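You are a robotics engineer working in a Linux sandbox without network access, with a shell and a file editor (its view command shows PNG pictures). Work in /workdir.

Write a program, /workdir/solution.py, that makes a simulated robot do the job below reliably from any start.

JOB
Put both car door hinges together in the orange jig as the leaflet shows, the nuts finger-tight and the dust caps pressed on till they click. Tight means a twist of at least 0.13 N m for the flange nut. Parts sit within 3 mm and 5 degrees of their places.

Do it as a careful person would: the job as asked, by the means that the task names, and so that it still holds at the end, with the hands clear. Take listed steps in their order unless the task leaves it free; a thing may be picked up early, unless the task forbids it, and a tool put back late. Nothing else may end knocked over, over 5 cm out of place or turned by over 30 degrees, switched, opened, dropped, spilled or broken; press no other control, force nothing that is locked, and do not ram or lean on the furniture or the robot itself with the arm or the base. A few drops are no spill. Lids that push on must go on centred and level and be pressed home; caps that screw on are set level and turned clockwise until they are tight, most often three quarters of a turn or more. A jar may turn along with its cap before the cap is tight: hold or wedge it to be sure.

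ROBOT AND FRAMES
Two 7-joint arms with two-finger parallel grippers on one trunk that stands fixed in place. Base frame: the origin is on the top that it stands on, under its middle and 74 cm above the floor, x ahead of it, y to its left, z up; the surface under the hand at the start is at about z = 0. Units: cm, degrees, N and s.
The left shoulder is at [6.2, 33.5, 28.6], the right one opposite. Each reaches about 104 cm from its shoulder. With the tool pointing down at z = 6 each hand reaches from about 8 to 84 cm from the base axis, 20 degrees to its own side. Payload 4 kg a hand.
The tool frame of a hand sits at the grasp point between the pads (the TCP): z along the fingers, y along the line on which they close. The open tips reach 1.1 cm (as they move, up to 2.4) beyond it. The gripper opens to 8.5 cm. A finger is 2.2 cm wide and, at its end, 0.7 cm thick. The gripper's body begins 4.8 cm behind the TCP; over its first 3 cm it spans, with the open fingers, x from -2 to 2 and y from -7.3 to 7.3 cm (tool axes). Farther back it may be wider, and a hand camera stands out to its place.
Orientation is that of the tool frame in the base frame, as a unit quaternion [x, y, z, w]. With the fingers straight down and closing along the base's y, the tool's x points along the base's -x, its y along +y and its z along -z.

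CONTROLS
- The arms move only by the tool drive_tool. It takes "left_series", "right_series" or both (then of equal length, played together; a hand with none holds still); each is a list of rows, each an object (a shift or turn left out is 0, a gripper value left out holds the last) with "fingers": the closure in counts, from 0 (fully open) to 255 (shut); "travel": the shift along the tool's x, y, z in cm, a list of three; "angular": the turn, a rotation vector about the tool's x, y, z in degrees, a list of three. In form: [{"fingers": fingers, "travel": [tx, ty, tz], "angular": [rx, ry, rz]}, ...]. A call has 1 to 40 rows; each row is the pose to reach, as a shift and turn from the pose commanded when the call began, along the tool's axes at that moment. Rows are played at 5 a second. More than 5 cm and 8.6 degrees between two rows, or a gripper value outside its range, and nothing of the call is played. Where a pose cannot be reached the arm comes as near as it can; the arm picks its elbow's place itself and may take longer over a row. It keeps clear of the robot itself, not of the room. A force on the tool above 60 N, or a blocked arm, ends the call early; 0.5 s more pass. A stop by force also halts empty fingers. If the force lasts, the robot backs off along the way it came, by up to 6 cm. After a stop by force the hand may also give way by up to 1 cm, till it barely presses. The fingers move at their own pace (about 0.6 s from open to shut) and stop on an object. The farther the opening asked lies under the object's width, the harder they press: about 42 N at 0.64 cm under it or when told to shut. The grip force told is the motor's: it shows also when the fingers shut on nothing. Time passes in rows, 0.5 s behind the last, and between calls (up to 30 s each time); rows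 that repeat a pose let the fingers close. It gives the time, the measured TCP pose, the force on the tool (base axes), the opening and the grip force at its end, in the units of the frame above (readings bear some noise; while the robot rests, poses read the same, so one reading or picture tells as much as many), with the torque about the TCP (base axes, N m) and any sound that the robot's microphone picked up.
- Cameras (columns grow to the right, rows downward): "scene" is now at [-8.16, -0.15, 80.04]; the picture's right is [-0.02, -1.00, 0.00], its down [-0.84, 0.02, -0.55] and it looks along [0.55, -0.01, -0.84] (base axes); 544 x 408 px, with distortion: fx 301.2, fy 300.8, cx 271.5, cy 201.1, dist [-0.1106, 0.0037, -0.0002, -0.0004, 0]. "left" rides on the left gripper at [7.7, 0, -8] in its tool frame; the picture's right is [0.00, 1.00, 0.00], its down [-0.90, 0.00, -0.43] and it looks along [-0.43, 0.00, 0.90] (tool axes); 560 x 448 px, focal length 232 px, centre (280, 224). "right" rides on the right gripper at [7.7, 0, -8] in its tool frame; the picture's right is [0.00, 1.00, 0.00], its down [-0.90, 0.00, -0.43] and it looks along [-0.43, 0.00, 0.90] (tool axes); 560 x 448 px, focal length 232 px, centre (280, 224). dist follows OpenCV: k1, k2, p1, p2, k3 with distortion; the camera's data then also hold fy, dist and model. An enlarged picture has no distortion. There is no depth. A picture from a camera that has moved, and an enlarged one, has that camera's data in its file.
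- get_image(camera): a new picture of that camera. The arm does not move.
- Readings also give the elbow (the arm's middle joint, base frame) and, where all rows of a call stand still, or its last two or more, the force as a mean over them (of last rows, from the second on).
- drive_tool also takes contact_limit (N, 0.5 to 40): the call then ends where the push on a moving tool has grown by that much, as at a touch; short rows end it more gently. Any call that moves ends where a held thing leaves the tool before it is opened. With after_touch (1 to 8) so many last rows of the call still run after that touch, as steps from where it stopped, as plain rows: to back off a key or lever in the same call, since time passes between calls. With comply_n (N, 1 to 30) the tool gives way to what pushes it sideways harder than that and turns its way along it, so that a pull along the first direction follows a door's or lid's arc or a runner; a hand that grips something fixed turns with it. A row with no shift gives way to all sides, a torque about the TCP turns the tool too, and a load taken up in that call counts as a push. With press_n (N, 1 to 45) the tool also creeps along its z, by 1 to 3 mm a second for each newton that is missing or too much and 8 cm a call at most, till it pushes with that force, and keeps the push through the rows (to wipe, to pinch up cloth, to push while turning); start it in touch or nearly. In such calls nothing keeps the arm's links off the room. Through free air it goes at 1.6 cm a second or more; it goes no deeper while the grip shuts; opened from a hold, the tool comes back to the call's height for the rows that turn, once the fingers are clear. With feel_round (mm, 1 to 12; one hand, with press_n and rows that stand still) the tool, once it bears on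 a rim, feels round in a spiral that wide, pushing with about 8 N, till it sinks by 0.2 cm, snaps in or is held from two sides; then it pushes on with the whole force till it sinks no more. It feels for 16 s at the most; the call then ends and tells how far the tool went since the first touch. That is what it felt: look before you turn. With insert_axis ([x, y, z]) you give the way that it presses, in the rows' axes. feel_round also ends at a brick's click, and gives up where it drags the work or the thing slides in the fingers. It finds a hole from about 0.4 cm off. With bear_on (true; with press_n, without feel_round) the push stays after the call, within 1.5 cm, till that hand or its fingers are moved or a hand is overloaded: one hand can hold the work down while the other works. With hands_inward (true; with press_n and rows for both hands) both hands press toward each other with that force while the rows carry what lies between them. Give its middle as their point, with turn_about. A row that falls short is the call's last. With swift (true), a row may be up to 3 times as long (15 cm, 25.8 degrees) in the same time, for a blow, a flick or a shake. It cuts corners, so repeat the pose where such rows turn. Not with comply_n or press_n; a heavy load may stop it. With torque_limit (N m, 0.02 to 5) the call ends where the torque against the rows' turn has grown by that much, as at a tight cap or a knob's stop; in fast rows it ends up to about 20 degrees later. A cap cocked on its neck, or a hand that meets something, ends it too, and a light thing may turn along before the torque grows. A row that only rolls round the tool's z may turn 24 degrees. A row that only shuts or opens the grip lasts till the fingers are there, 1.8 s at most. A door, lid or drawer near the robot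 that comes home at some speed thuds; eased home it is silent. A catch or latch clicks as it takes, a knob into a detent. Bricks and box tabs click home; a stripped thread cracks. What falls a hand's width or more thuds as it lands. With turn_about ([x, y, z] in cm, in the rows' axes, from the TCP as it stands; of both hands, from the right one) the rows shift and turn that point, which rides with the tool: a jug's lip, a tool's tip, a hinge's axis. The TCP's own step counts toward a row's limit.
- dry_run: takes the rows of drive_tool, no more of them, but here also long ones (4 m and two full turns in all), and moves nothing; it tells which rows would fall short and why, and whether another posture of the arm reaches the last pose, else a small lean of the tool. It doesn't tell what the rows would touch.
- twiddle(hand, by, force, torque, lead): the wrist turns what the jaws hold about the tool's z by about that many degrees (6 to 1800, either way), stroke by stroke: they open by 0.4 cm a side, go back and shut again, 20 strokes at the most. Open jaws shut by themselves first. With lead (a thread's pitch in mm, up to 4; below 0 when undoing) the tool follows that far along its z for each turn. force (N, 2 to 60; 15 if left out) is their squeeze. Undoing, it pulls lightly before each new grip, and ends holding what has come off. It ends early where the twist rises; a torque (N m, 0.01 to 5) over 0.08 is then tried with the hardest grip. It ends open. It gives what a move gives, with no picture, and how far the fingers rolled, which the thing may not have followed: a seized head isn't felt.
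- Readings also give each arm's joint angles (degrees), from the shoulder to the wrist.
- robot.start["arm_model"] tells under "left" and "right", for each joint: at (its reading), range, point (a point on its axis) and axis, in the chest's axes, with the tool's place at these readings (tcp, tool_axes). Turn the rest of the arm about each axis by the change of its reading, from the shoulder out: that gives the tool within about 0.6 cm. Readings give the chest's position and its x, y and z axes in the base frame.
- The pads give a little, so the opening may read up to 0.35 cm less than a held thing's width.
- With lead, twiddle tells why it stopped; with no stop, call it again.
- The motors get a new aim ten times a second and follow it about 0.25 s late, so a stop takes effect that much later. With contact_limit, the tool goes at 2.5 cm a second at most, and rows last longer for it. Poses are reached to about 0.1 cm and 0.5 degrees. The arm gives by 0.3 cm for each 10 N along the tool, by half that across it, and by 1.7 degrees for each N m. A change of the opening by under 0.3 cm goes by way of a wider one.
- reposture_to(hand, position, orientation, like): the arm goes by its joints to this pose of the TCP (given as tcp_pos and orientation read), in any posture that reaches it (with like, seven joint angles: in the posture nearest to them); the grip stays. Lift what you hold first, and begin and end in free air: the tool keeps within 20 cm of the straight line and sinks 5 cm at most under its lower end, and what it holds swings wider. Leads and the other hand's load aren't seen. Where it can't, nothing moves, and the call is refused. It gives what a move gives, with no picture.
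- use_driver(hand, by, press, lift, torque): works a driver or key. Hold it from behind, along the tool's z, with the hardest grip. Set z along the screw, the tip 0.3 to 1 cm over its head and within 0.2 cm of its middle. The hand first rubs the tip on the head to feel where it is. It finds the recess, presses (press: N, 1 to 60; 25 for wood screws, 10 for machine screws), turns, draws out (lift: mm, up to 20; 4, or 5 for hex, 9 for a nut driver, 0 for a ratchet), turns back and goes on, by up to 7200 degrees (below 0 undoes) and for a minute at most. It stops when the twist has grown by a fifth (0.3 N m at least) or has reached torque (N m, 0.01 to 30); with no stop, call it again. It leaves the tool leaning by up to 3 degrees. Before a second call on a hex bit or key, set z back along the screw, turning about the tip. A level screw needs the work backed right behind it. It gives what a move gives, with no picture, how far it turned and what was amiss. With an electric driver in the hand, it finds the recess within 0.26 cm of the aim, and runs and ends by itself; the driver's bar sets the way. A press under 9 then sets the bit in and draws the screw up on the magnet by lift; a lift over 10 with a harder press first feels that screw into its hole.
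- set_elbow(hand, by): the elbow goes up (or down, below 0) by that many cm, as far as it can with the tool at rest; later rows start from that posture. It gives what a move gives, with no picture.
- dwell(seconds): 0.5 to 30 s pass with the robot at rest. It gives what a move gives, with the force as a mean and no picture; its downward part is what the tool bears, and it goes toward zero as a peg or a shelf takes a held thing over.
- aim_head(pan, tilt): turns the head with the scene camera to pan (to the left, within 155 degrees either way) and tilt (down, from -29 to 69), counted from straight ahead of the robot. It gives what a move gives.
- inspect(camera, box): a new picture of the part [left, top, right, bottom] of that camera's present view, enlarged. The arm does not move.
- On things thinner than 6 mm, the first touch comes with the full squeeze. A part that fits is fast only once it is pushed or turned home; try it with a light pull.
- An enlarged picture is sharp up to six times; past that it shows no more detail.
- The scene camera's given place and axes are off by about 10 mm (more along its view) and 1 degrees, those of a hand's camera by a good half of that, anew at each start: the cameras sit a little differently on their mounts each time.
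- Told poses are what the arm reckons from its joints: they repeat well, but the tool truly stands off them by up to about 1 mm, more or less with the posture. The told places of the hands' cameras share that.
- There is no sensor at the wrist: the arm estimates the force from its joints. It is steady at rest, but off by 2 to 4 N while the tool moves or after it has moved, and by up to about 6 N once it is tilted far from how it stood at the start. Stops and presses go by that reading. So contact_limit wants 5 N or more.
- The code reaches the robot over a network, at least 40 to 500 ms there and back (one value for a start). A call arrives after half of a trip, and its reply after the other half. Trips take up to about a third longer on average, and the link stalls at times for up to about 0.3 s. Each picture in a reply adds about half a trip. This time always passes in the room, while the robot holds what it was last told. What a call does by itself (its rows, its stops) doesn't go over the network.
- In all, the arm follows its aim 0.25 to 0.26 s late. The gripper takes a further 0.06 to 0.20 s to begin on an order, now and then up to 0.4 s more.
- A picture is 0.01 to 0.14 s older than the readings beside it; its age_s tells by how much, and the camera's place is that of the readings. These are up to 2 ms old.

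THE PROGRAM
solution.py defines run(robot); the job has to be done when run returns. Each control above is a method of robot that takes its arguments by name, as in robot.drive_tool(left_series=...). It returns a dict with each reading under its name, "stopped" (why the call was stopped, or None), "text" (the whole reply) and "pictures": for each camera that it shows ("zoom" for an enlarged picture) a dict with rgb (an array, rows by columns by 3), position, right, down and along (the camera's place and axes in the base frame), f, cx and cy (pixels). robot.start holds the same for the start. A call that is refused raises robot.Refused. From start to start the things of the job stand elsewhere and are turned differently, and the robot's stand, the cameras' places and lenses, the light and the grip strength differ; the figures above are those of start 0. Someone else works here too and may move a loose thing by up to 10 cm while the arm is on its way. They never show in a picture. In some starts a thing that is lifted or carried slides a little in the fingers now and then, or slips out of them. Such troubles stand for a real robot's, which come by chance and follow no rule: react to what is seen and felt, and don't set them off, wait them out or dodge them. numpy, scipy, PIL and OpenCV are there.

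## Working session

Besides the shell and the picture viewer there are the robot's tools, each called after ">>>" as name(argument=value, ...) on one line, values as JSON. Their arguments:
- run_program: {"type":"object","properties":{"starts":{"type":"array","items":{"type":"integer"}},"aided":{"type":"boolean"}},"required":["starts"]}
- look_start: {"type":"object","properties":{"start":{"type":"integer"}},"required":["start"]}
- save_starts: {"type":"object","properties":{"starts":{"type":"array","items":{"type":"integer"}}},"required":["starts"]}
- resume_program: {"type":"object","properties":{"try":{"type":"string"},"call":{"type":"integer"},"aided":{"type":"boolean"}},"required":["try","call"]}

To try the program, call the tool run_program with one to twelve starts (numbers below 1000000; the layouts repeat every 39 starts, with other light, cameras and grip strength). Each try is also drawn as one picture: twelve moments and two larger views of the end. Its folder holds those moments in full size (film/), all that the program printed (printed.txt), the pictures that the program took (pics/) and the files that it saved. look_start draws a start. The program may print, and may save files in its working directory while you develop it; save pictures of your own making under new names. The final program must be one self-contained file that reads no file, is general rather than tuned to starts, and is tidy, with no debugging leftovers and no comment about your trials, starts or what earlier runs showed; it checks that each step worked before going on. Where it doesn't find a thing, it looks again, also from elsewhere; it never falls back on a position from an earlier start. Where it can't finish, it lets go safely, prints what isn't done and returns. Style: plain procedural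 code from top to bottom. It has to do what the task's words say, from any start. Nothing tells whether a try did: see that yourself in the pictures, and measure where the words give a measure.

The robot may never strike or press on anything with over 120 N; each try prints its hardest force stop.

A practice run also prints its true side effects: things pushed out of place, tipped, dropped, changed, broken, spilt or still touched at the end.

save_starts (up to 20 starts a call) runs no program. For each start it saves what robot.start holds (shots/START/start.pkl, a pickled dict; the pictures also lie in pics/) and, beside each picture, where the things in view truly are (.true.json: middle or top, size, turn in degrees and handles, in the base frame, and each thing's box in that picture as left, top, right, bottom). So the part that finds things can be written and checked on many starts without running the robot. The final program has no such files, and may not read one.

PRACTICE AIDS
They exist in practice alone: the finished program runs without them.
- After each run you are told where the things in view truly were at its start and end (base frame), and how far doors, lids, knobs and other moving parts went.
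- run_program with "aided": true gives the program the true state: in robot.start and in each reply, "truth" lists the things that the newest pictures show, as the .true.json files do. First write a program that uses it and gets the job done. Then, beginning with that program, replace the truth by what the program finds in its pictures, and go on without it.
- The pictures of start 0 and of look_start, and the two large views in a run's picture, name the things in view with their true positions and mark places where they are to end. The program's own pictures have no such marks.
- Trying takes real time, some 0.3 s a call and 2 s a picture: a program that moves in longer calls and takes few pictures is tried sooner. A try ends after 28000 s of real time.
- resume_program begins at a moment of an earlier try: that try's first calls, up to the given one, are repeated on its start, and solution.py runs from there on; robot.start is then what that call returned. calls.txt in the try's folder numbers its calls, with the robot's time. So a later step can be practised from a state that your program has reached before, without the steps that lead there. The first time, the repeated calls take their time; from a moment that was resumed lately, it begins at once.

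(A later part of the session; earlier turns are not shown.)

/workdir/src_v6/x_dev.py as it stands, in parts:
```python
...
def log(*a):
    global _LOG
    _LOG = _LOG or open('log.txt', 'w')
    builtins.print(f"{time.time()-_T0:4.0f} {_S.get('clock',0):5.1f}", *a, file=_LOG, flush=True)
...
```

>>> run_program(starts=[314,315,316,317,319,320,323,325,327,328,330,331])

```text
start 314: the program ran to its end; ended at 846 s after 329 calls; force stops 0; side effects: none; picture: runs/029_start314/film.png
truly, at the start (base frame, cm): body leaf middle [14.7, 19.3, 2.2], turned 138.0 degrees; blue dotted door leaf middle [43.6, 6.8, 2.0], turned -155.0 degrees; flanged bush middle [29.2, 24.3, 2.0], turned 116.0 degrees; flanged bush middle [31.6, 19.5, 2.0], turned 116.0 degrees; body leaf middle [19.4, 3.2, 2.2], turned 132.0 degrees; yellow dotted door leaf middle [20.1, -19.3, 2.0], turned 92.0 degrees; flanged bush middle [30.5, -26.0, 2.0], turned 103.0 degrees; flanged bush middle [31.7, -31.3, 2.0], turned 103.0 degrees; flange nut middle [29.5, 34.9, 0.5], turned -167.0 degrees; dust cap middle [21.1, 10.9, 0.8], turned 93.0 degrees; flange nut middle [43.6, -9.2, 0.5], turned -114.0 degrees; dust cap middle [21.8, -29.5, 0.8], turned 105.0 degrees; peg board middle [33.8, -28.0, 1.1], turned -77.0 degrees; peg board middle [32.8, 23.1, 1.1], turned -64.0 degrees; leaflet middle [61.8, 11.1, 13.3], turned -95.0 degrees
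truly, at the end (base frame, cm): body leaf middle [29.5, -5.0, 4.4], turned -90.0 degrees; blue dotted door leaf middle [27.2, 6.5, 5.6], turned -90.0 degrees; flanged bush middle [28.8, 5.0, 3.7], turned 134.0 degrees; flanged bush middle [28.8, 5.0, 4.9], turned 68.0 degrees; body leaf middle [29.4, 5.1, 4.4], turned -90.0 degrees; yellow dotted door leaf middle [27.3, -6.4, 5.6], turned -89.0 degrees; flanged bush middle [28.8, -5.0, 4.9], turned 52.0 degrees; flange nut middle [28.8, -5.0, 5.9], turned -153.0 degrees; dust cap middle [28.8, 5.1, 6.5], turned 78.0 degrees; dust cap middle [28.8, -5.0, 6.5], turned 105.0 degrees
842 Both hinges are together.
end 846.4 real 1326

start 315: the program ran to its end; ended at 1175 s after 457 calls; force stops 0; side effects: none; picture: runs/029_start315/film.png
truly, at the start (base frame, cm): body leaf middle [37.6, 6.1, 2.2], turned -71.0 degrees; blue dotted door leaf middle [18.2, -0.9, 2.0], turned -11.0 degrees; flanged bush middle [33.4, 20.7, 2.0], turned 103.0 degrees; flanged bush middle [34.6, 15.5, 2.0], turned 103.0 degrees; body leaf middle [39.8, -19.0, 2.2], turned -50.0 degrees; yellow dotted door leaf middle [25.0, -25.5, 2.0], turned 103.0 degrees; flanged bush middle [24.3, -38.6, 2.0], turned 108.0 degrees; flanged bush middle [26.0, -43.7, 2.0], turned 108.0 degrees; flange nut middle [44.8, -2.7, 0.5], turned -144.0 degrees; dust cap middle [26.1, 13.2, 0.8], turned 77.0 degrees; flange nut middle [41.4, -37.0, 0.5], turned -99.0 degrees; dust cap middle [6.7, -22.4, 0.8], turned 160.0 degrees; peg board middle [36.6, 18.7, 1.1], turned -77.0 degrees; leaflet middle [63.6, -12.4, 13.3], turned -97.0 degrees; peg board middle [27.7, -40.3, 1.1], turned -72.0 degrees
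truly, at the end (base frame, cm): body leaf middle [29.4, 0.0, 4.4], turned -89.0 degrees; blue dotted door leaf middle [27.2, 1.5, 5.6], turned -89.0 degrees; flanged bush middle [28.8, 0.0, 3.7], turned 48.0 degrees; flanged bush middle [28.8, 0.0, 4.9], turned 106.0 degrees; body leaf middle [29.4, -10.0, 4.4], turned -90.0 degrees; yellow dotted door leaf middle [27.3, -11.4, 5.6], turned -89.0 degrees; flanged bush middle [28.8, -10.0, 4.9], turned -32.0 degrees; flange nut middle [28.8, 0.0, 5.9], turned 177.0 degrees; dust cap middle [28.8, 0.0, 6.5], turned 76.0 degrees; dust cap middle [28.8, -10.0, 6.5], turned 76.0 degrees
347 Trying anew: stopped in row 2 (left hand): the held thing left the tool; the commanded pose is now the measured one.
1023 Trying anew: stopped in row 20 (right hand): the held thing left the tool; the commanded pose is now the measured one.
1169 Both hinges are together.
end 1174.8 real 1722

start 316: the program ran to its end; ended at 1063 s after 378 calls; force stops 0; side effects: none; picture: runs/029_start316/film.png
truly, at the start (base frame, cm): body leaf middle [38.0, 38.5, 2.2], turned -96.0 degrees; blue dotted door leaf middle [11.5, 11.3, 2.0], turned 131.0 degrees; flanged bush middle [23.1, 32.4, 2.0], turned 110.0 degrees; flanged bush middle [24.9, 27.3, 2.0], turned 110.0 degrees; body leaf middle [35.5, -2.4, 2.2], turned 158.0 degrees; yellow dotted door leaf middle [4.7, -10.4, 2.0], turned -31.0 degrees; flanged bush middle [20.6, -16.7, 2.0], turned 94.0 degrees; flanged bush middle [21.0, -22.1, 2.0], turned 94.0 degrees; flange nut middle [36.5, 12.0, 0.5], turned 103.0 degrees; dust cap middle [29.0, 34.9, 1.6], turned 93.0 degrees; flange nut middle [6.9, -22.9, 0.5], turned 54.0 degrees; dust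 cap middle [11.4, 1.3, 0.8], turned 152.0 degrees; leaflet middle [58.8, 2.6, 13.3], turned -87.0 degrees; peg board middle [23.5, -19.3, 1.1], turned -86.0 degrees; peg board middle [26.6, 30.8, 1.1], turned -70.0 degrees
truly, at the end (base frame, cm): body leaf middle [24.4, 0.1, 4.4], turned -90.0 degrees; blue dotted door leaf middle [22.3, 11.5, 5.6], turned -90.0 degrees; body leaf middle [24.4, 10.0, 4.4], turned -91.0 degrees; yellow dotted door leaf middle [22.2, -1.4, 5.6], turned -90.0 degrees; flanged bush middle [23.8, 0.1, 4.9], turned 58.0 degrees; dust cap middle [23.8, 0.1, 6.5], turned 126.0 degrees; dust cap middle [23.8, 10.0, 6.5], turned -153.0 degrees
1058 Both hinges are together.
end 1063.3 real 1525

start 317: the program ran to its end; ended at 1292 s after 421 calls; force stops 0; side effects: none; picture: runs/029_start317/film.png
truly, at the start (base frame, cm): body leaf middle [40.4, 11.4, 2.2], turned -85.0 degrees; blue dotted door leaf middle [12.5, -11.2, 2.0], turned 129.0 degrees; flanged bush middle [14.9, 26.6, 2.0], turned 111.0 degrees; flanged bush middle [16.9, 21.5, 2.0], turned 111.0 degrees; body leaf middle [16.3, -27.3, 2.2], turned 156.0 degrees; yellow dotted door leaf middle [46.4, -38.9, 2.0], turned 64.0 degrees; flanged bush middle [28.6, -33.0, 2.0], turned 87.0 degrees; flanged bush middle [28.3, -38.4, 2.0], turned 87.0 degrees; flange nut middle [17.1, 2.8, 0.5], turned 55.0 degrees; dust cap middle [32.3, 7.0, 0.8], turned -29.0 degrees; flange nut middle [19.1, -37.1, 0.5], turned 166.0 degrees; dust cap middle [40.0, 0.3, 0.8], turned -22.0 degrees; leaflet middle [62.7, -8.0, 13.3], turned -98.0 degrees; peg board middle [31.2, -35.9, 1.1], turned -93.0 degrees; peg board middle [18.4, 25.0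, 1.1], turned -69.0 degrees
truly, at the end (base frame, cm): body leaf middle [29.5, -5.0, 4.4], turned -90.0 degrees; blue dotted door leaf middle [27.3, -3.6, 5.6], turned -90.0 degrees; flanged bush middle [28.8, -15.0, 4.9], turned 16.0 degrees; body leaf middle [29.4, -15.0, 4.4], turned -90.0 degrees; yellow dotted door leaf middle [27.3, -16.5, 5.6], turned -90.0 degrees; flanged bush middle [28.8, -5.0, 4.9], turned 78.0 degrees; flange nut middle [28.8, -5.0, 5.9], turned 86.0 degrees; dust cap middle [28.8, -15.0, 6.5], turned -47.0 degrees; dust cap middle [28.8, -5.0, 6.5], turned -22.0 degrees
468 Trying anew: something is in the way on the table.
546 Trying anew: the nut is not where it was.
1283 Both hinges are together.
end 1292.0 real 1743

start 319: the program ran to its end; ended at 951 s after 374 calls; force stops 0; side effects: none; picture: runs/029_start319/film.png
truly, at the start (base frame, cm): body leaf middle [33.0, -18.5, 2.2], turned -113.0 degrees; blue dotted door leaf middle [41.2, 6.0, 2.0], turned -151.0 degrees; flanged bush middle [36.4, 35.6, 2.0], turned 102.0 degrees; flanged bush middle [37.5, 30.3, 2.0], turned 102.0 degrees; body leaf middle [8.4, -19.1, 2.2], turned -109.0 degrees; yellow dotted door leaf middle [23.4, -19.2, 2.0], turned -131.0 degrees; flanged bush middle [22.9, -33.7, 2.0], turned 108.0 degrees; flanged bush middle [24.6, -38.9, 2.0], turned 108.0 degrees; flange nut middle [21.8, 44.2, 0.5], turned -146.0 degrees; dust cap middle [37.5, 18.1, 0.8], turned -128.0 degrees; flange nut middle [19.2, 0.5, 0.5], turned 7.0 degrees; dust cap middle [37.2, -34.9, 0.8], turned -127.0 degrees; leaflet middle [60.7, 2.0, 13.3], turned -94.0 degrees; peg board middle [39.6, 33.5, 1.1], turned -78.0 degrees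; peg board middle [26.3, -35.5, 1.1], turned -72.0 degrees
truly, at the end (base frame, cm): body leaf middle [29.4, 5.0, 4.4], turned -90.0 degrees; blue dotted door leaf middle [27.2, 6.5, 5.6], turned -90.0 degrees; flanged bush middle [28.8, 5.0, 3.7], turned 75.0 degrees; flanged bush middle [28.8, 5.0, 4.9], turned 15.0 degrees; body leaf middle [29.4, -4.9, 4.4], turned -90.0 degrees; yellow dotted door leaf middle [27.3, -6.4, 5.6], turned -89.0 degrees; flanged bush middle [28.8, -4.9, 4.9], turned -157.0 degrees; flange nut middle [28.8, -5.0, 5.9], turned -166.0 degrees; dust cap middle [28.8, 5.0, 6.5], turned -174.0 degrees; dust cap middle [28.8, -5.0, 6.5], turned -66.0 degrees
104 Trying anew: stopped in row 8 (right hand): the held thing left the tool; the commanded pose is now the measured one.
945 Both hinges are together.
end 950.8 real 1385

start 320: the program ran to its end; ended at 1030 s after 391 calls; force stops 0; side effects: none; picture: runs/029_start320/film.png
truly, at the start (base frame, cm): body leaf middle [45.4, 32.9, 2.2], turned -157.0 degrees; blue dotted door leaf middle [41.2, -6.0, 2.0], turned 160.0 degrees; flanged bush middle [18.7, 28.4, 2.0], turned 73.0 degrees; flanged bush middle [17.2, 23.2, 2.0], turned 73.0 degrees; body leaf middle [15.0, -5.5, 2.2], turned 128.0 degrees; yellow dotted door leaf middle [44.6, -21.8, 2.0], turned 154.0 degrees; flanged bush middle [29.7, -36.9, 2.0], turned 113.0 degrees; flanged bush middle [31.8, -41.9, 2.0], turned 113.0 degrees; flange nut middle [18.4, 5.5, 0.5], turned -11.0 degrees; dust cap middle [10.0, 3.8, 0.8], turned 113.0 degrees; flange nut middle [26.6, -22.7, 0.5], turned 149.0 degrees; dust cap middle [22.5, -34.0, 0.8], turned -13.0 degrees; leaflet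 middle [65.0, -4.9, 13.3], turned -94.0 degrees; peg board middle [20.6, 25.0, 1.1], turned -107.0 degrees
truly, at the end (base frame, cm): body leaf middle [29.5, -10.0, 4.4], turned -90.0 degrees; blue dotted door leaf middle [27.2, 1.5, 5.6], turned -89.0 degrees; flanged bush middle [28.8, 0.0, 4.9], turned -55.0 degrees; body leaf middle [29.5, 0.0, 4.4], turned -90.0 degrees; yellow dotted door leaf middle [27.3, -11.5, 5.6], turned -90.0 degrees; flanged bush middle [28.8, -10.0, 4.9], turned 108.0 degrees; flange nut middle [28.8, 0.0, 5.9], turned -49.0 degrees; dust cap middle [28.8, 0.0, 6.5], turned 160.0 degrees; dust cap middle [28.8, -10.0, 6.5], turned -59.0 degrees
1022 Both hinges are together.
end 1030.0 real 1497

start 323: the program ran to its end; ended at 1070 s after 425 calls; force stops 0; side effects: none; picture: runs/029_start323/film.png
truly, at the start (base frame, cm): body leaf middle [8.3, -9.7, 2.2], turned -122.0 degrees; blue dotted door leaf middle [42.6, -15.4, 2.0], turned 95.0 degrees; flanged bush middle [20.9, 15.7, 2.0], turned 121.0 degrees; flanged bush middle [23.7, 11.0, 2.0], turned 121.0 degrees; body leaf middle [35.5, -52.0, 2.2], turned 31.0 degrees; yellow dotted door leaf middle [33.2, -29.8, 2.0], turned -121.0 degrees; flanged bush middle [17.3, -34.3, 2.0], turned 104.0 degrees; flanged bush middle [18.6, -39.5, 2.0], turned 104.0 degrees; flange nut middle [40.6, -7.9, 0.5], turned 143.0 degrees; dust cap middle [31.1, 31.9, 0.8], turned -101.0 degrees; flange nut middle [28.3, -49.7, 0.5], turned 137.0 degrees; dust cap middle [39.7, -22.3, 0.8], turned 36.0 degrees; leaflet middle [62.3, -8.5, 13.3], turned -95.0 degrees; peg board middle [24.6, 14.7, 1.1], turned -59.0 degrees; peg board middle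 [20.6, -36.2, 1.1], turned -76.0 degrees
truly, at the end (base frame, cm): body leaf middle [29.4, -5.0, 4.4], turned -89.0 degrees; blue dotted door leaf middle [27.2, -3.5, 5.6], turned -89.0 degrees; flanged bush middle [28.8, -5.0, 3.7], turned 134.0 degrees; flanged bush middle [28.8, -5.0, 4.9], turned 121.0 degrees; body leaf middle [29.5, -15.0, 4.4], turned -90.0 degrees; yellow dotted door leaf middle [27.3, -16.4, 5.6], turned -89.0 degrees; flanged bush middle [28.8, -14.9, 4.9], turned 124.0 degrees; flange nut middle [28.8, -5.0, 5.9], turned 145.0 degrees; dust cap middle [28.8, -15.0, 6.5], turned -55.0 degrees; dust cap middle [28.8, -5.0, 6.5], turned 5.0 degrees
201 Trying anew: stopped in row 10 (right hand): the held thing left the tool; the commanded pose is now the measured one.
292 Trying anew: stopped in row 2 (left hand): the held thing left the tool; the commanded pose is now the measured one.
323 Trying anew: the fingers closed to 0.0 cm on the yellow.
663 Trying anew: stopped in row 21 (right hand): the held thing left the tool; the commanded pose is now the measured one.
1064 Both hinges are together.
end 1069.5 real 1553

start 325: the program ran to its end; ended at 891 s after 349 calls; force stops 0; side effects: none; picture: runs/029_start325/film.png
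truly, at the start (base frame, cm): body leaf middle [43.2, 20.5, 2.2], turned 102.0 degrees; blue dotted door leaf middle [14.7, 20.8, 2.0], turned -53.0 degrees; flanged bush middle [18.4, 39.0, 2.0], turned 108.0 degrees; body leaf middle [12.4, -8.9, 2.2], turned -46.0 degrees; yellow dotted door leaf middle [48.3, -18.3, 2.0], turned 131.0 degrees; flanged bush middle [25.6, -15.5, 2.0], turned 65.0 degrees; flanged bush middle [23.3, -20.4, 2.0], turned 65.0 degrees; flange nut middle [36.9, 22.4, 0.5], turned 157.0 degrees; dust cap middle [41.5, 6.7, 0.8], turned 53.0 degrees; flange nut middle [40.5, -4.3, 0.5], turned 4.0 degrees; dust cap middle [40.2, -28.0, 0.8], turned 166.0 degrees; leaflet middle [61.3, 15.2, 13.3], turned -85.0 degrees; peg board middle [20.1, 42.4, 1.1], turned -72.0 degrees; peg board middle [26.9, -19.1, 1.1], turned -115.0 degrees
truly, at the end (base frame, cm): body leaf middle [29.5, 15.0, 4.4], turned -90.0 degrees; blue dotted door leaf middle [27.3, 16.4, 5.6], turned -90.0 degrees; flanged bush middle [28.8, 5.0, 4.9], turned 124.0 degrees; body leaf middle [29.5, 5.0, 4.4], turned -90.0 degrees; yellow dotted door leaf middle [27.3, 3.5, 5.6], turned -89.0 degrees; flange nut middle [28.8, 15.0, 5.9], turned 133.0 degrees; dust cap middle [28.8, 15.0, 6.5], turned 54.0 degrees; dust cap middle [28.8, 5.0, 6.5], turned -173.0 degrees
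105 Trying anew: the fingers closed to 0.0 cm on the body.
885 Both hinges are together.
end 890.5 real 1387

start 327: the program ran to its end; ended at 985 s after 345 calls; force stops 0; side effects: none; picture: runs/029_start327/film.png
truly, at the start (base frame, cm): body leaf middle [42.6, 4.4, 2.2], turned -5.0 degrees; blue dotted door leaf middle [28.3, 34.1, 2.0], turned -59.0 degrees; flanged bush middle [37.1, 20.6, 2.0], turned 97.0 degrees; flanged bush middle [37.8, 15.3, 2.0], turned 97.0 degrees; body leaf middle [4.1, -13.5, 2.2], turned 85.0 degrees; yellow dotted door leaf middle [37.5, -11.1, 2.0], turned -173.0 degrees; flanged bush middle [34.9, -36.1, 2.0], turned 119.0 degrees; flanged bush middle [37.5, -40.8, 2.0], turned 119.0 degrees; flange nut middle [18.8, 1.1, 0.5], turned -34.0 degrees; dust cap middle [15.3, 28.9, 0.8], turned -167.0 degrees; flange nut middle [40.5, -24.5, 0.5], turned -9.0 degrees; dust cap middle [22.7, -51.0, 0.8], turned -135.0 degrees; peg board middle [40.2, 18.3, 1.1], turned -83.0 degrees; leaflet middle [61.9, -18.7, 13.3], turned -97.0 degrees; peg board middle [38.6, -37.2, 1.1], turned -61.0 degrees
truly, at the end (base frame, cm): body leaf middle [29.5, -5.0, 4.4], turned -90.0 degrees; blue dotted door leaf middle [27.3, -3.6, 5.6], turned -90.0 degrees; flanged bush middle [28.8, -5.0, 3.7], turned 50.0 degrees; flanged bush middle [28.8, -5.0, 4.9], turned 76.0 degrees; body leaf middle [29.5, -15.0, 4.4], turned -90.0 degrees; yellow dotted door leaf middle [27.3, -16.5, 5.6], turned -89.0 degrees; flanged bush middle [28.8, -15.0, 4.9], turned 166.0 degrees; flange nut middle [28.8, -5.0, 5.9], turned -76.0 degrees; dust cap middle [28.8, -5.0, 6.5], turned -109.0 degrees; dust cap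 middle [28.8, -15.0, 6.5], turned -165.0 degrees
975 Both hinges are together.
end 984.5 real 1396

start 328: the program ran to its end; ended at 966 s after 388 calls; force stops 0; side effects: none; picture: runs/029_start328/film.png
truly, at the start (base frame, cm): body leaf middle [30.6, 9.1, 2.2], turned 93.0 degrees; blue dotted door leaf middle [41.8, 7.6, 2.0], turned 47.0 degrees; flanged bush middle [19.7, 22.7, 2.0], turned 126.0 degrees; flanged bush middle [22.8, 18.3, 2.0], turned 126.0 degrees; body leaf middle [11.0, -19.0, 2.2], turned -63.0 degrees; yellow dotted door leaf middle [27.0, -28.9, 2.0], turned -110.0 degrees; flanged bush middle [21.5, -39.3, 2.0], turned 105.0 degrees; flanged bush middle [22.9, -44.6, 2.0], turned 105.0 degrees; flange nut middle [40.1, -14.6, 0.5], turned 82.0 degrees; dust cap middle [31.3, 32.7, 0.8], turned 81.0 degrees; flange nut middle [45.2, -21.8, 0.5], turned 75.0 degrees; dust cap middle [48.3, -37.0, 0.8], turned -153.0 degrees; leaflet middle [63.5, -4.6, 13.3], turned -96.0 degrees; peg board middle [23.5, 22.1, 1.1], turned -54.0 degrees
truly, at the end (base frame, cm): body leaf middle [29.5, -5.0, 4.4], turned -90.0 degrees; blue dotted door leaf middle [27.2, -3.5, 5.6], turned -89.0 degrees; flanged bush middle [28.8, -5.0, 4.9], turned 105.0 degrees; body leaf middle [29.5, -15.0, 4.4], turned -90.0 degrees; yellow dotted door leaf middle [27.3, -16.5, 5.6], turned -90.0 degrees; flanged bush middle [28.8, -15.0, 4.9], turned 46.0 degrees; flange nut middle [28.8, -5.0, 5.9], turned 102.0 degrees; dust cap middle [28.8, -15.0, 6.5], turned 20.0 degrees; dust cap middle [28.8, -5.0, 6.5], turned -49.0 degrees
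361 Trying anew: the fingers closed to 0.0 cm on the yellow.
959 Both hinges are together.
end 966.4 real 1468

start 330: the program ran to its end; ended at 1096 s after 373 calls; force stops 0; side effects: none; picture: runs/029_start330/film.png
truly, at the start (base frame, cm): body leaf middle [45.4, 5.6, 2.2], turned 115.0 degrees; blue dotted door leaf middle [40.5, -9.2, 2.0], turned 158.0 degrees; flanged bush middle [21.3, 24.5, 2.0], turned 70.0 degrees; flanged bush middle [19.5, 19.5, 2.0], turned 70.0 degrees; body leaf middle [28.7, -21.4, 2.2], turned -168.0 degrees; yellow dotted door leaf middle [47.5, -27.5, 2.0], turned -137.0 degrees; flanged bush middle [20.5, -31.3, 2.0], turned 104.0 degrees; flanged bush middle [21.8, -36.5, 2.0], turned 104.0 degrees; flange nut middle [39.2, 0.1, 0.5], turned 160.0 degrees; dust cap middle [22.8, 31.5, 0.8], turned -103.0 degrees; flange nut middle [16.6, 2.3, 0.5], turned -21.0 degrees; dust cap middle [48.4, -10.0, 0.8], turned 6.0 degrees; leaflet middle [62.7, 4.5, 13.3], turned -87.0 degrees; peg board middle [22.9, 21.1, 1.1], turned -110.0 degrees; peg board middle [23.8, -33.3, 1.1], turned -76.0 degrees
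truly, at the end (base frame, cm): body leaf middle [29.5, 5.0, 4.4], turned -90.0 degrees; blue dotted door leaf middle [27.2, 6.5, 5.6], turned -89.0 degrees; flanged bush middle [28.8, 5.0, 3.7], turned 90.0 degrees; flanged bush middle [28.8, 5.0, 4.9], turned 49.0 degrees; body leaf middle [29.4, -5.0, 4.4], turned -90.0 degrees; yellow dotted door leaf middle [27.3, -6.5, 5.6], turned -89.0 degrees; flanged bush middle [28.8, -5.0, 4.9], turned 127.0 degrees; flange nut middle [28.8, 5.0, 5.9], turned 164.0 degrees; dust cap middle [28.8, -5.0, 6.5], turned 92.0 degrees; dust cap middle [28.8, 5.0, 6.5], turned 66.0 degrees
1090 Both hinges are together.
end 1096.0 real 1576

start 331: the program ran to its end; ended at 1047 s after 410 calls; force stops 0; side effects: none; picture: runs/029_start331/film.png
truly, at the start (base frame, cm): body leaf middle [17.9, 27.8, 2.2], turned -172.0 degrees; blue dotted door leaf middle [13.5, 15.0, 2.0], turned -47.0 degrees; flanged bush middle [33.9, 31.9, 2.0], turned 75.0 degrees; flanged bush middle [32.5, 26.7, 2.0], turned 75.0 degrees; body leaf middle [50.4, -17.2, 2.2], turned -108.0 degrees; yellow dotted door leaf middle [25.7, -10.3, 2.0], turned 95.0 degrees; flanged bush middle [22.0, -22.4, 2.0], turned 62.0 degrees; flanged bush middle [19.4, -27.1, 2.0], turned 62.0 degrees; flange nut middle [29.6, 38.3, 0.5], turned -161.0 degrees; dust cap middle [38.3, 10.2, 0.8], turned -83.0 degrees; flange nut middle [41.5, 5.6, 0.5], turned 124.0 degrees; dust cap middle [44.4, -8.4, 0.8], turned -148.0 degrees; leaflet middle [61.5, 11.3, 13.3], turned -85.0 degrees; peg board middle [35.8, 28.6, 1.1], turned -105.0 degrees
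truly, at the end (base frame, cm): body leaf middle [29.4, 5.0, 4.4], turned -90.0 degrees; blue dotted door leaf middle [27.2, 16.4, 5.6], turned -89.0 degrees; flanged bush middle [28.8, 15.0, 3.7], turned 89.0 degrees; flanged bush middle [28.8, 15.0, 4.9], turned -155.0 degrees; body leaf middle [29.4, 15.0, 4.4], turned -90.0 degrees; yellow dotted door leaf middle [27.2, 3.6, 5.6], turned -89.0 degrees; flanged bush middle [28.8, 5.0, 4.9], turned -52.0 degrees; flange nut middle [28.8, 5.0, 5.9], turned -140.0 degrees; dust cap middle [28.8, 15.0, 6.5], turned -67.0 degrees; flange nut middle [28.8, 15.0, 5.9], turned 118.0 degrees; dust cap middle [28.8, 5.0, 6.5], turned -117.0 degrees
332 Trying anew: stopped in row 8 (right hand): the held thing left the tool; the commanded pose is now the measured one.
367 Trying anew: the bush has left the fingers.
1042 Both hinges are together.
end 1047.2 real 1561
```

```bash
cd /workdir; cat > chk.sh <<'E'
#!/bin/bash
for d in runs/$1*; do echo "$d twist $(grep -c 'rose to the torque' $d/log.txt) snap $(grep -c 'heard: snap' $d/log.txt) thud $(grep -c 'thud' $d/log.txt) crack $(grep -c crack $d/log.txt) leant $(grep -c leant $d/log.txt) fitted $(grep 'fitted' $d/log.txt | grep -vc None) study $(grep -c studied $d/log.txt) meet $(grep -c 'would meet' $d/log.txt)"; done
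E
chmod +x chk.sh; ./chk.sh 029; ls runs/029_start317; grep -h "fitted" runs/029_start316/log.txt | cut -c1-100
```

```text
runs/029_start314 twist 2 snap 2 thud 0 crack 0 leant 0 fitted 11 study 0 meet 0
runs/029_start315 twist 2 snap 2 thud 0 crack 0 leant 0 fitted 11 study 1 meet 0
runs/029_start316 twist 2 snap 2 thud 0 crack 0 leant 0 fitted 11 study 0 meet 0
runs/029_start317 twist 2 snap 2 thud 0 crack 0 leant 0 fitted 11 study 1 meet 0
runs/029_start319 twist 2 snap 2 thud 0 crack 0 leant 0 fitted 10 study 0 meet 0
runs/029_start320 twist 2 snap 2 thud 0 crack 0 leant 0 fitted 12 study 0 meet 0
runs/029_start323 twist 2 snap 2 thud 1 crack 0 leant 0 fitted 10 study 1 meet 0
runs/029_start325 twist 2 snap 2 thud 0 crack 0 leant 0 fitted 10 study 0 meet 0
runs/029_start327 twist 2 snap 2 thud 0 crack 0 leant 0 fitted 10 study 0 meet 0
runs/029_start328 twist 2 snap 2 thud 0 crack 0 leant 0 fitted 10 study 1 meet 0
runs/029_start330 twist 2 snap 2 thud 0 crack 0 leant 0 fitted 11 study 1 meet 0
runs/029_start331 twist 2 snap 2 thud 0 crack 0 leant 0 fitted 11 study 0 meet 0
calls.txt
cell0042.pkl
cell0062.pkl
cell0096.pkl
cell0118.pkl
cell0152.pkl
cell0172.pkl
cell0195.pkl
cell0271.pkl
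cell0305.pkl
cell0337.pkl
cell0376.pkl
cell0397.pkl
film
film.png
log.txt
pics
printed.txt
solution.py
v000.pkl
v001.pkl
v002.pkl
v003.pkl
v004.pkl
v005.pkl
v006.pkl
v007.pkl
v008.pkl
v009.pkl
v010.pkl
v011.pkl
v012.pkl
v013.pkl
v014.pkl
v015.pkl
v016.pkl
v017.pkl
v018.pkl
v019.pkl
v020.pkl
v021.pkl
v022.pkl
v023.pkl
v024.pkl
v025.pkl
v026.pkl
v027.pkl
v028.pkl
v029.pkl
v030.pkl
v031.pkl
v032.pkl
v033.pkl
v034.pkl
v035.pkl
v036.pkl
v037.pkl
v038.pkl
v039.pkl
v040.pkl
v041.pkl
v042.pkl
v043.pkl
v044.pkl
v045.pkl
v046.pkl
v047.pkl
v048.pkl
v049.pkl
v050.pkl
v051.pkl
v052.pkl
v053.pkl
v054.pkl
v055.pkl
v056.pkl
v057.pkl
v058.pkl
v059.pkl
v060.pkl
v061.pkl
v062.pkl
v063.pkl
v064.pkl
v065.pkl
v066.pkl
v067.pkl
v068.pkl
v069.pkl
v070.pkl
v071.pkl
v072.pkl
v073.pkl
v074.pkl
v075.pkl
v076.pkl
v077.pkl
v078.pkl
 214 137.8   fitted body [-0.07, 0.07, 0.02] lean 0.1 s 0.67
 270 177.7   fitted body [0.05, -0.1, -0.01] lean 0.0 s 0.75
 367 242.5   fitted bush [-0.02, -0.01, -0.01] lean 0.0 s 0.80
 407 273.6   fitted bush [-0.01, -0.03, -0.02] lean 0.0 s 0.80
 460 316.5   fitted blue [0.0, -0.02, 0.02] lean 0.2 s 0.72
 511 357.0   fitted yellow [0.0, 0.04, 0.02] lean 0.3 s 0.76
 562 398.1   fitted bush [0.01, 0.04, 0.01] lean 0.0 s 0.80
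 609 435.6   fitted bush [0.01, -0.04, 0.0] lean 0.1 s 0.84
 966 649.9   fitted nut [0.0, 0.0, 0.01] lean 0.3 s 0.63
1026 694.5   fitted nut [0.0, -0.0, 0.0] lean 0.2 s 0.64
1360 933.7   fitted nut [-0.0, -0.0, 0.0] lean 0.3 s 0.59
```

View /workdir/runs/029_start316/film.png

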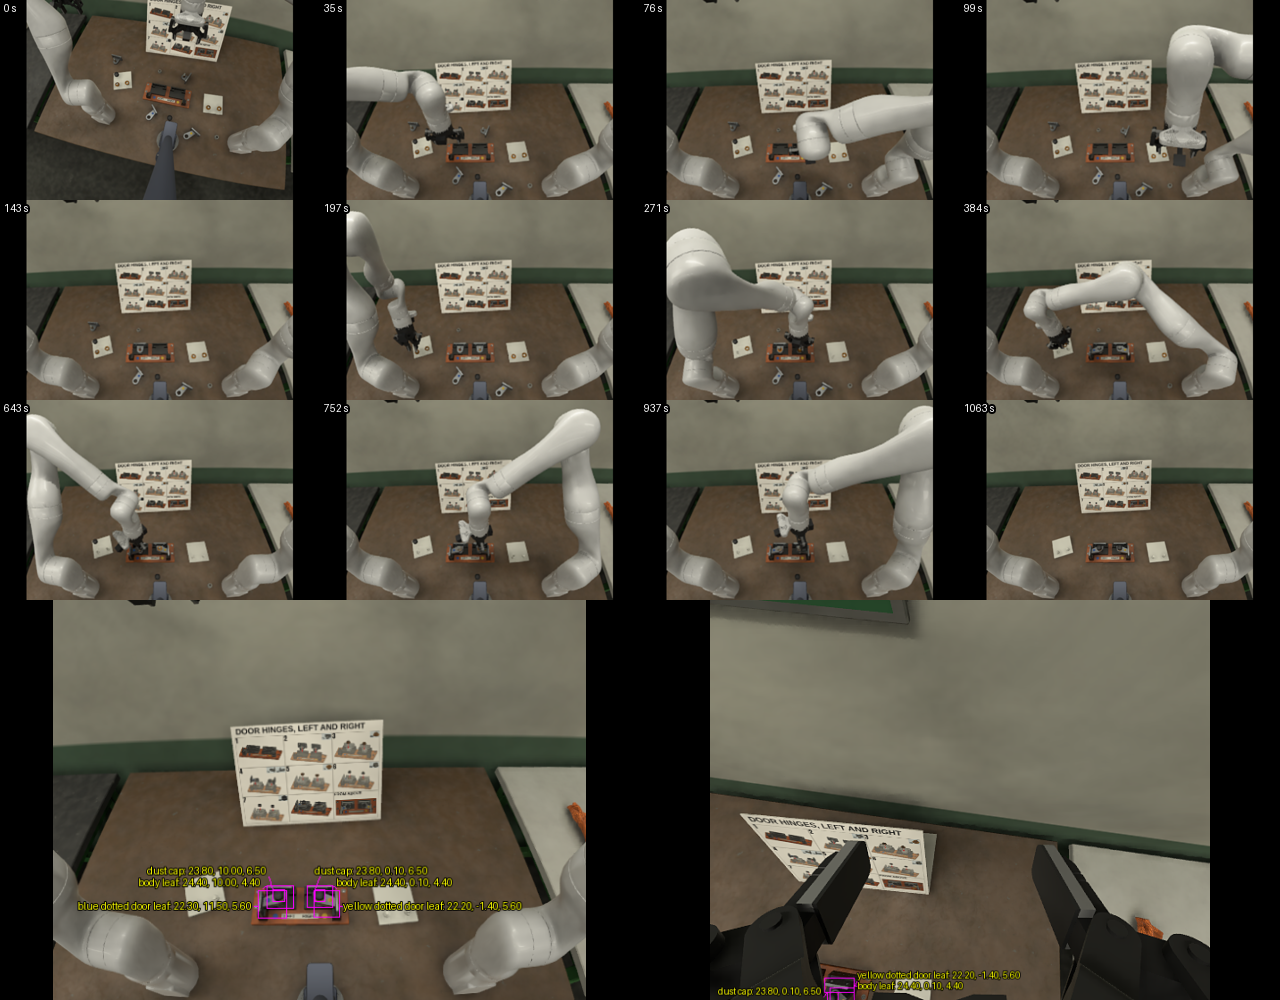

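```bash
cd /workdir; awk '$2>=436 && $2<=600' runs/029_start317/log.txt | sed 's/J \[[^]]*\]//' | cut -c1-210 | head -90
```

```text
 600 439.5 repos r 0  [57.49, -26.66, 61.97] F [-0.0, 0.0, 0.0] g 8.53   
 605 445.5 drive l 22  [17.35, 21.18, 12.14] F [-1.0, -1.0, 0.0] g 8.5   
 607 445.5 VIEW 38 call 202 look_again left 60
 609 445.5   scan: nut0.66 cap0.72 cap0.72 board0.74 bush0.63 nut0.61 board0.71 bush0.74 odd [[7.0, -40.0, 0.0], [16.0, 20.0, 0.0]]
 611 445.5 VIEW 39 call 203 look_again left 18
 612 445.5   scan: nut0.66 cap0.72 cap0.72 board0.74 bush0.63 nut0.61 board0.65 bush0.77 odd [[7.0, -40.0, 0.0], [17.0, 21.0, 0.0]]
 615 445.5   plan bush [16.74, 21.56, 2.58] h-69 l180 left cost 29.5 w2.38 g3.28 tilt 20/20 False
 619 453.1 drive l 5  [17.14, 21.01, 8.76] F [-1.0, -0.0, -0.0] g 3.2   
 622 457.9 drive l 15 {'contact_limit': 8} [17.2, 21.1, 4.35] F [-2.0, -1.0, 0.0] g 3.2   
 622 457.9   lower -> 0.05 [0.05, 0.1]
 623 459.3 drive l 1  [17.2, 21.1, 4.33] F [-1.0, -0.0, -0.0] g 2.41   
 625 460.7 drive l 2  [17.12, 21.13, 8.32] F [-3.0, -0.0, -1.0] g 2.41   
 631 465.6 drive l 17  [41.75, 16.65, 7.75] F [-0.0, -1.0, 1.0] g 2.41   
 634 468.5 drive l 16 {'contact_limit': 6} [41.73, 16.54, 4.03] F [0.0, -1.0, -1.0] g 0.0  STOP stopped in row 10 (left hand): the held thing left the tool 
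 634 468.5   lower -> 1.28 [0.03, -0.04]
 634 468.5 >> Trying anew: something is in the way on the table.
 637 470.8 drive l 6  [41.78, 16.59, 10.07] F [-0.0, -1.0, 1.0] g 0.0   
 638 472.4 drive l 1  [41.77, 16.59, 10.05] F [-0.0, -0.0, 1.0] g 3.2   
 641 476.2 drive l 11  [36.47, 9.66, 35.26] F [-1.0, -0.0, -2.0] g 8.53   
 642 476.2 VIEW 40 call 216 search left 60
 645 476.2   scan: nut0.66 board0.74 bush0.63 nut0.61 board0.61 bush0.62 cap0.90 cap0.88 odd [[7.0, -40.0, 0.0]]
 647 476.2   plan bush [28.22, -38.55, 2.58] h-93 l180 left cost 29.2 w2.38 g3.28 tilt 10/10 False
 654 486.4 drive l 21  [28.06, -38.02, 12.24] F [-1.0, 1.0, -1.0] g 8.53   
 656 486.4 VIEW 41 call 219 look_again left 60
 663 486.4   scan: nut0.66 board0.61 bush0.62 cap0.90 cap0.88 board0.78 bush0.72 nut0.44 nut0.56 odd [[35.0, -9.0, 0.0], [27.0, -40.0, 0.0]]
 666 486.4 VIEW 42 call 220 look_again left 18
 667 486.4   scan: nut0.66 board0.61 bush0.62 cap0.90 cap0.88 nut0.44 nut0.56 board0.72 bush0.80 odd [[35.0, -9.0, 0.0]]
 669 486.4   plan bush [28.16, -38.41, 2.58] h-93 l180 left cost 28.6 w2.38 g3.28 tilt 10/10 False
 672 496.3 drive l 5  [28.18, -38.11, 8.86] F [-1.0, 0.0, -1.0] g 3.2   
 675 500.3 drive l 15 {'contact_limit': 8} [28.17, -38.1, 4.41] F [-1.0, -0.0, 0.0] g 3.2   
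 675 500.3   lower -> 0.02 [-0.0, -0.04]
 677 501.9 drive l 1  [28.17, -38.11, 4.42] F [-1.0, 0.0, 0.0] g 2.27   
 679 503.4 drive l 2  [28.1, -38.1, 8.38] F [-1.0, -1.0, -1.0] g 2.27   
 683 506.9 drive l 10  [41.31, -19.55, 7.7] F [-0.0, -1.0, 0.0] g 2.27   
 687 511.1 drive l 16 {'contact_limit': 6} [41.32, -19.59, 2.91] F [-1.0, -1.0, 3.0] g 2.27   
 687 511.1   lower -> 0.07 [-0.04, -0.03]
 689 512.5 drive l 1  [41.31, -19.57, 2.77] F [-0.0, -0.0, 1.0] g 3.6   
 690 514.0 drive l 2  [41.31, -18.9, 6.76] F [-1.0, 0.0, -0.0] g 3.6   
 694 514.0   plan nut [33.4, -16.06, 1.02] h17 l0 left cost 10.4 w1.96 g2.86 tilt 10/10 False
 701 521.7 drive l 16  [34.22, -16.05, 11.84] F [-1.0, -1.0, 0.0] g 8.53   
 702 521.7 VIEW 43 call 233 look_again left 60
 705 521.7   scan: nut0.66 board0.61 bush0.62 nut0.56 board0.62 cap0.81 bush0.51 cap0.79 odd []
 708 521.7 VIEW 44 call 234 look_again left 18
 708 521.7   scan: nut0.66 board0.61 bush0.62 nut0.56 board0.62 cap0.81 bush0.51 cap0.79 odd []
 711 528.5 drive l 5  [30.29, -16.04, 15.52] F [-2.0, 1.0, 0.0] g 8.53   
 712 528.5 VIEW 45 call 237 study left 24
 716 534.3 drive l 16  [29.95, -12.98, 15.02] F [-1.0, -0.0, 0.0] g 8.53   
 717 534.3 VIEW 46 call 240 study left 24
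 722 540.5 drive l 19  [57.54, 26.64, 62.04] F [-1.0, 0.0, -2.0] g 8.53   
 726 545.7 drive r 18  [30.89, -16.57, 15.64] F [0.0, 1.0, 2.0] g 8.53   
 728 545.7 VIEW 47 call 245 study right 24
 744 545.7   studied nut [33.4, -16.1, 1.5] none truth []
 744 545.7 >> Trying anew: the nut is not where it was.
 751 545.7   plan bush [41.13, -20.15, -0.0] h-0 l0 left cost 37.6 w1.58 g2.48 tilt 40/60 False
 768 572.8 drive r 15  [57.74, -26.66, 61.85] F [1.0, 1.0, -0.0] g 8.53   
 774 579.2 drive l 24  [40.61, -20.91, 11.09] F [-2.0, 0.0, -2.0] g 8.53   
 776 579.2 VIEW 48 call 250 look_again left 60
 777 579.2   scan: nut0.66 board0.61 bush0.62 nut0.56 board0.62 cap0.81 cap0.79 bush0.38 odd []
 780 579.2 VIEW 49 call 251 look_again left 18
 780 579.2   scan: nut0.66 board0.61 bush0.62 nut0.56 board0.62 cap0.81 cap0.79 bush0.57 odd []
 780 579.2   plan bush [41.29, -19.73, 1.03] h0 l180 left cost 2.0 w2.38 g3.28 tilt 0/0 True
 784 586.4 drive l 9  [41.29, -19.72, 10.96] F [-1.0, -0.0, -0.0] g 8.53   
 786 586.4 VIEW 50 call 254 look_again left 60
 789 586.4   scan: nut0.66 board0.61 bush0.62 nut0.56 board0.62 cap0.79 bush0.51 cap0.64 odd []
 793 586.4 VIEW 51 call 255 look_again left 18
 794 586.4   scan: nut0.66 board0.61 bush0.62 nut0.56 board0.62 cap0.79 cap0.64 bush0.59 odd []
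 794 586.4   plan bush [41.25, -19.78, 1.03] h0 l180 left cost 1.7 w2.38 g3.28 tilt 0/0 True
 796 595.0 drive l 5  [41.28, -19.73, 7.36] F [-1.0, 0.0, 1.0] g 3.28   
 799 599.0 drive l 15 {'contact_limit': 8} [41.26, -19.84, 2.9] F [-2.0, 0.0, -0.0] g 3.28   
 799 599.0   lower -> 0.03 [0.01, -0.06]
```

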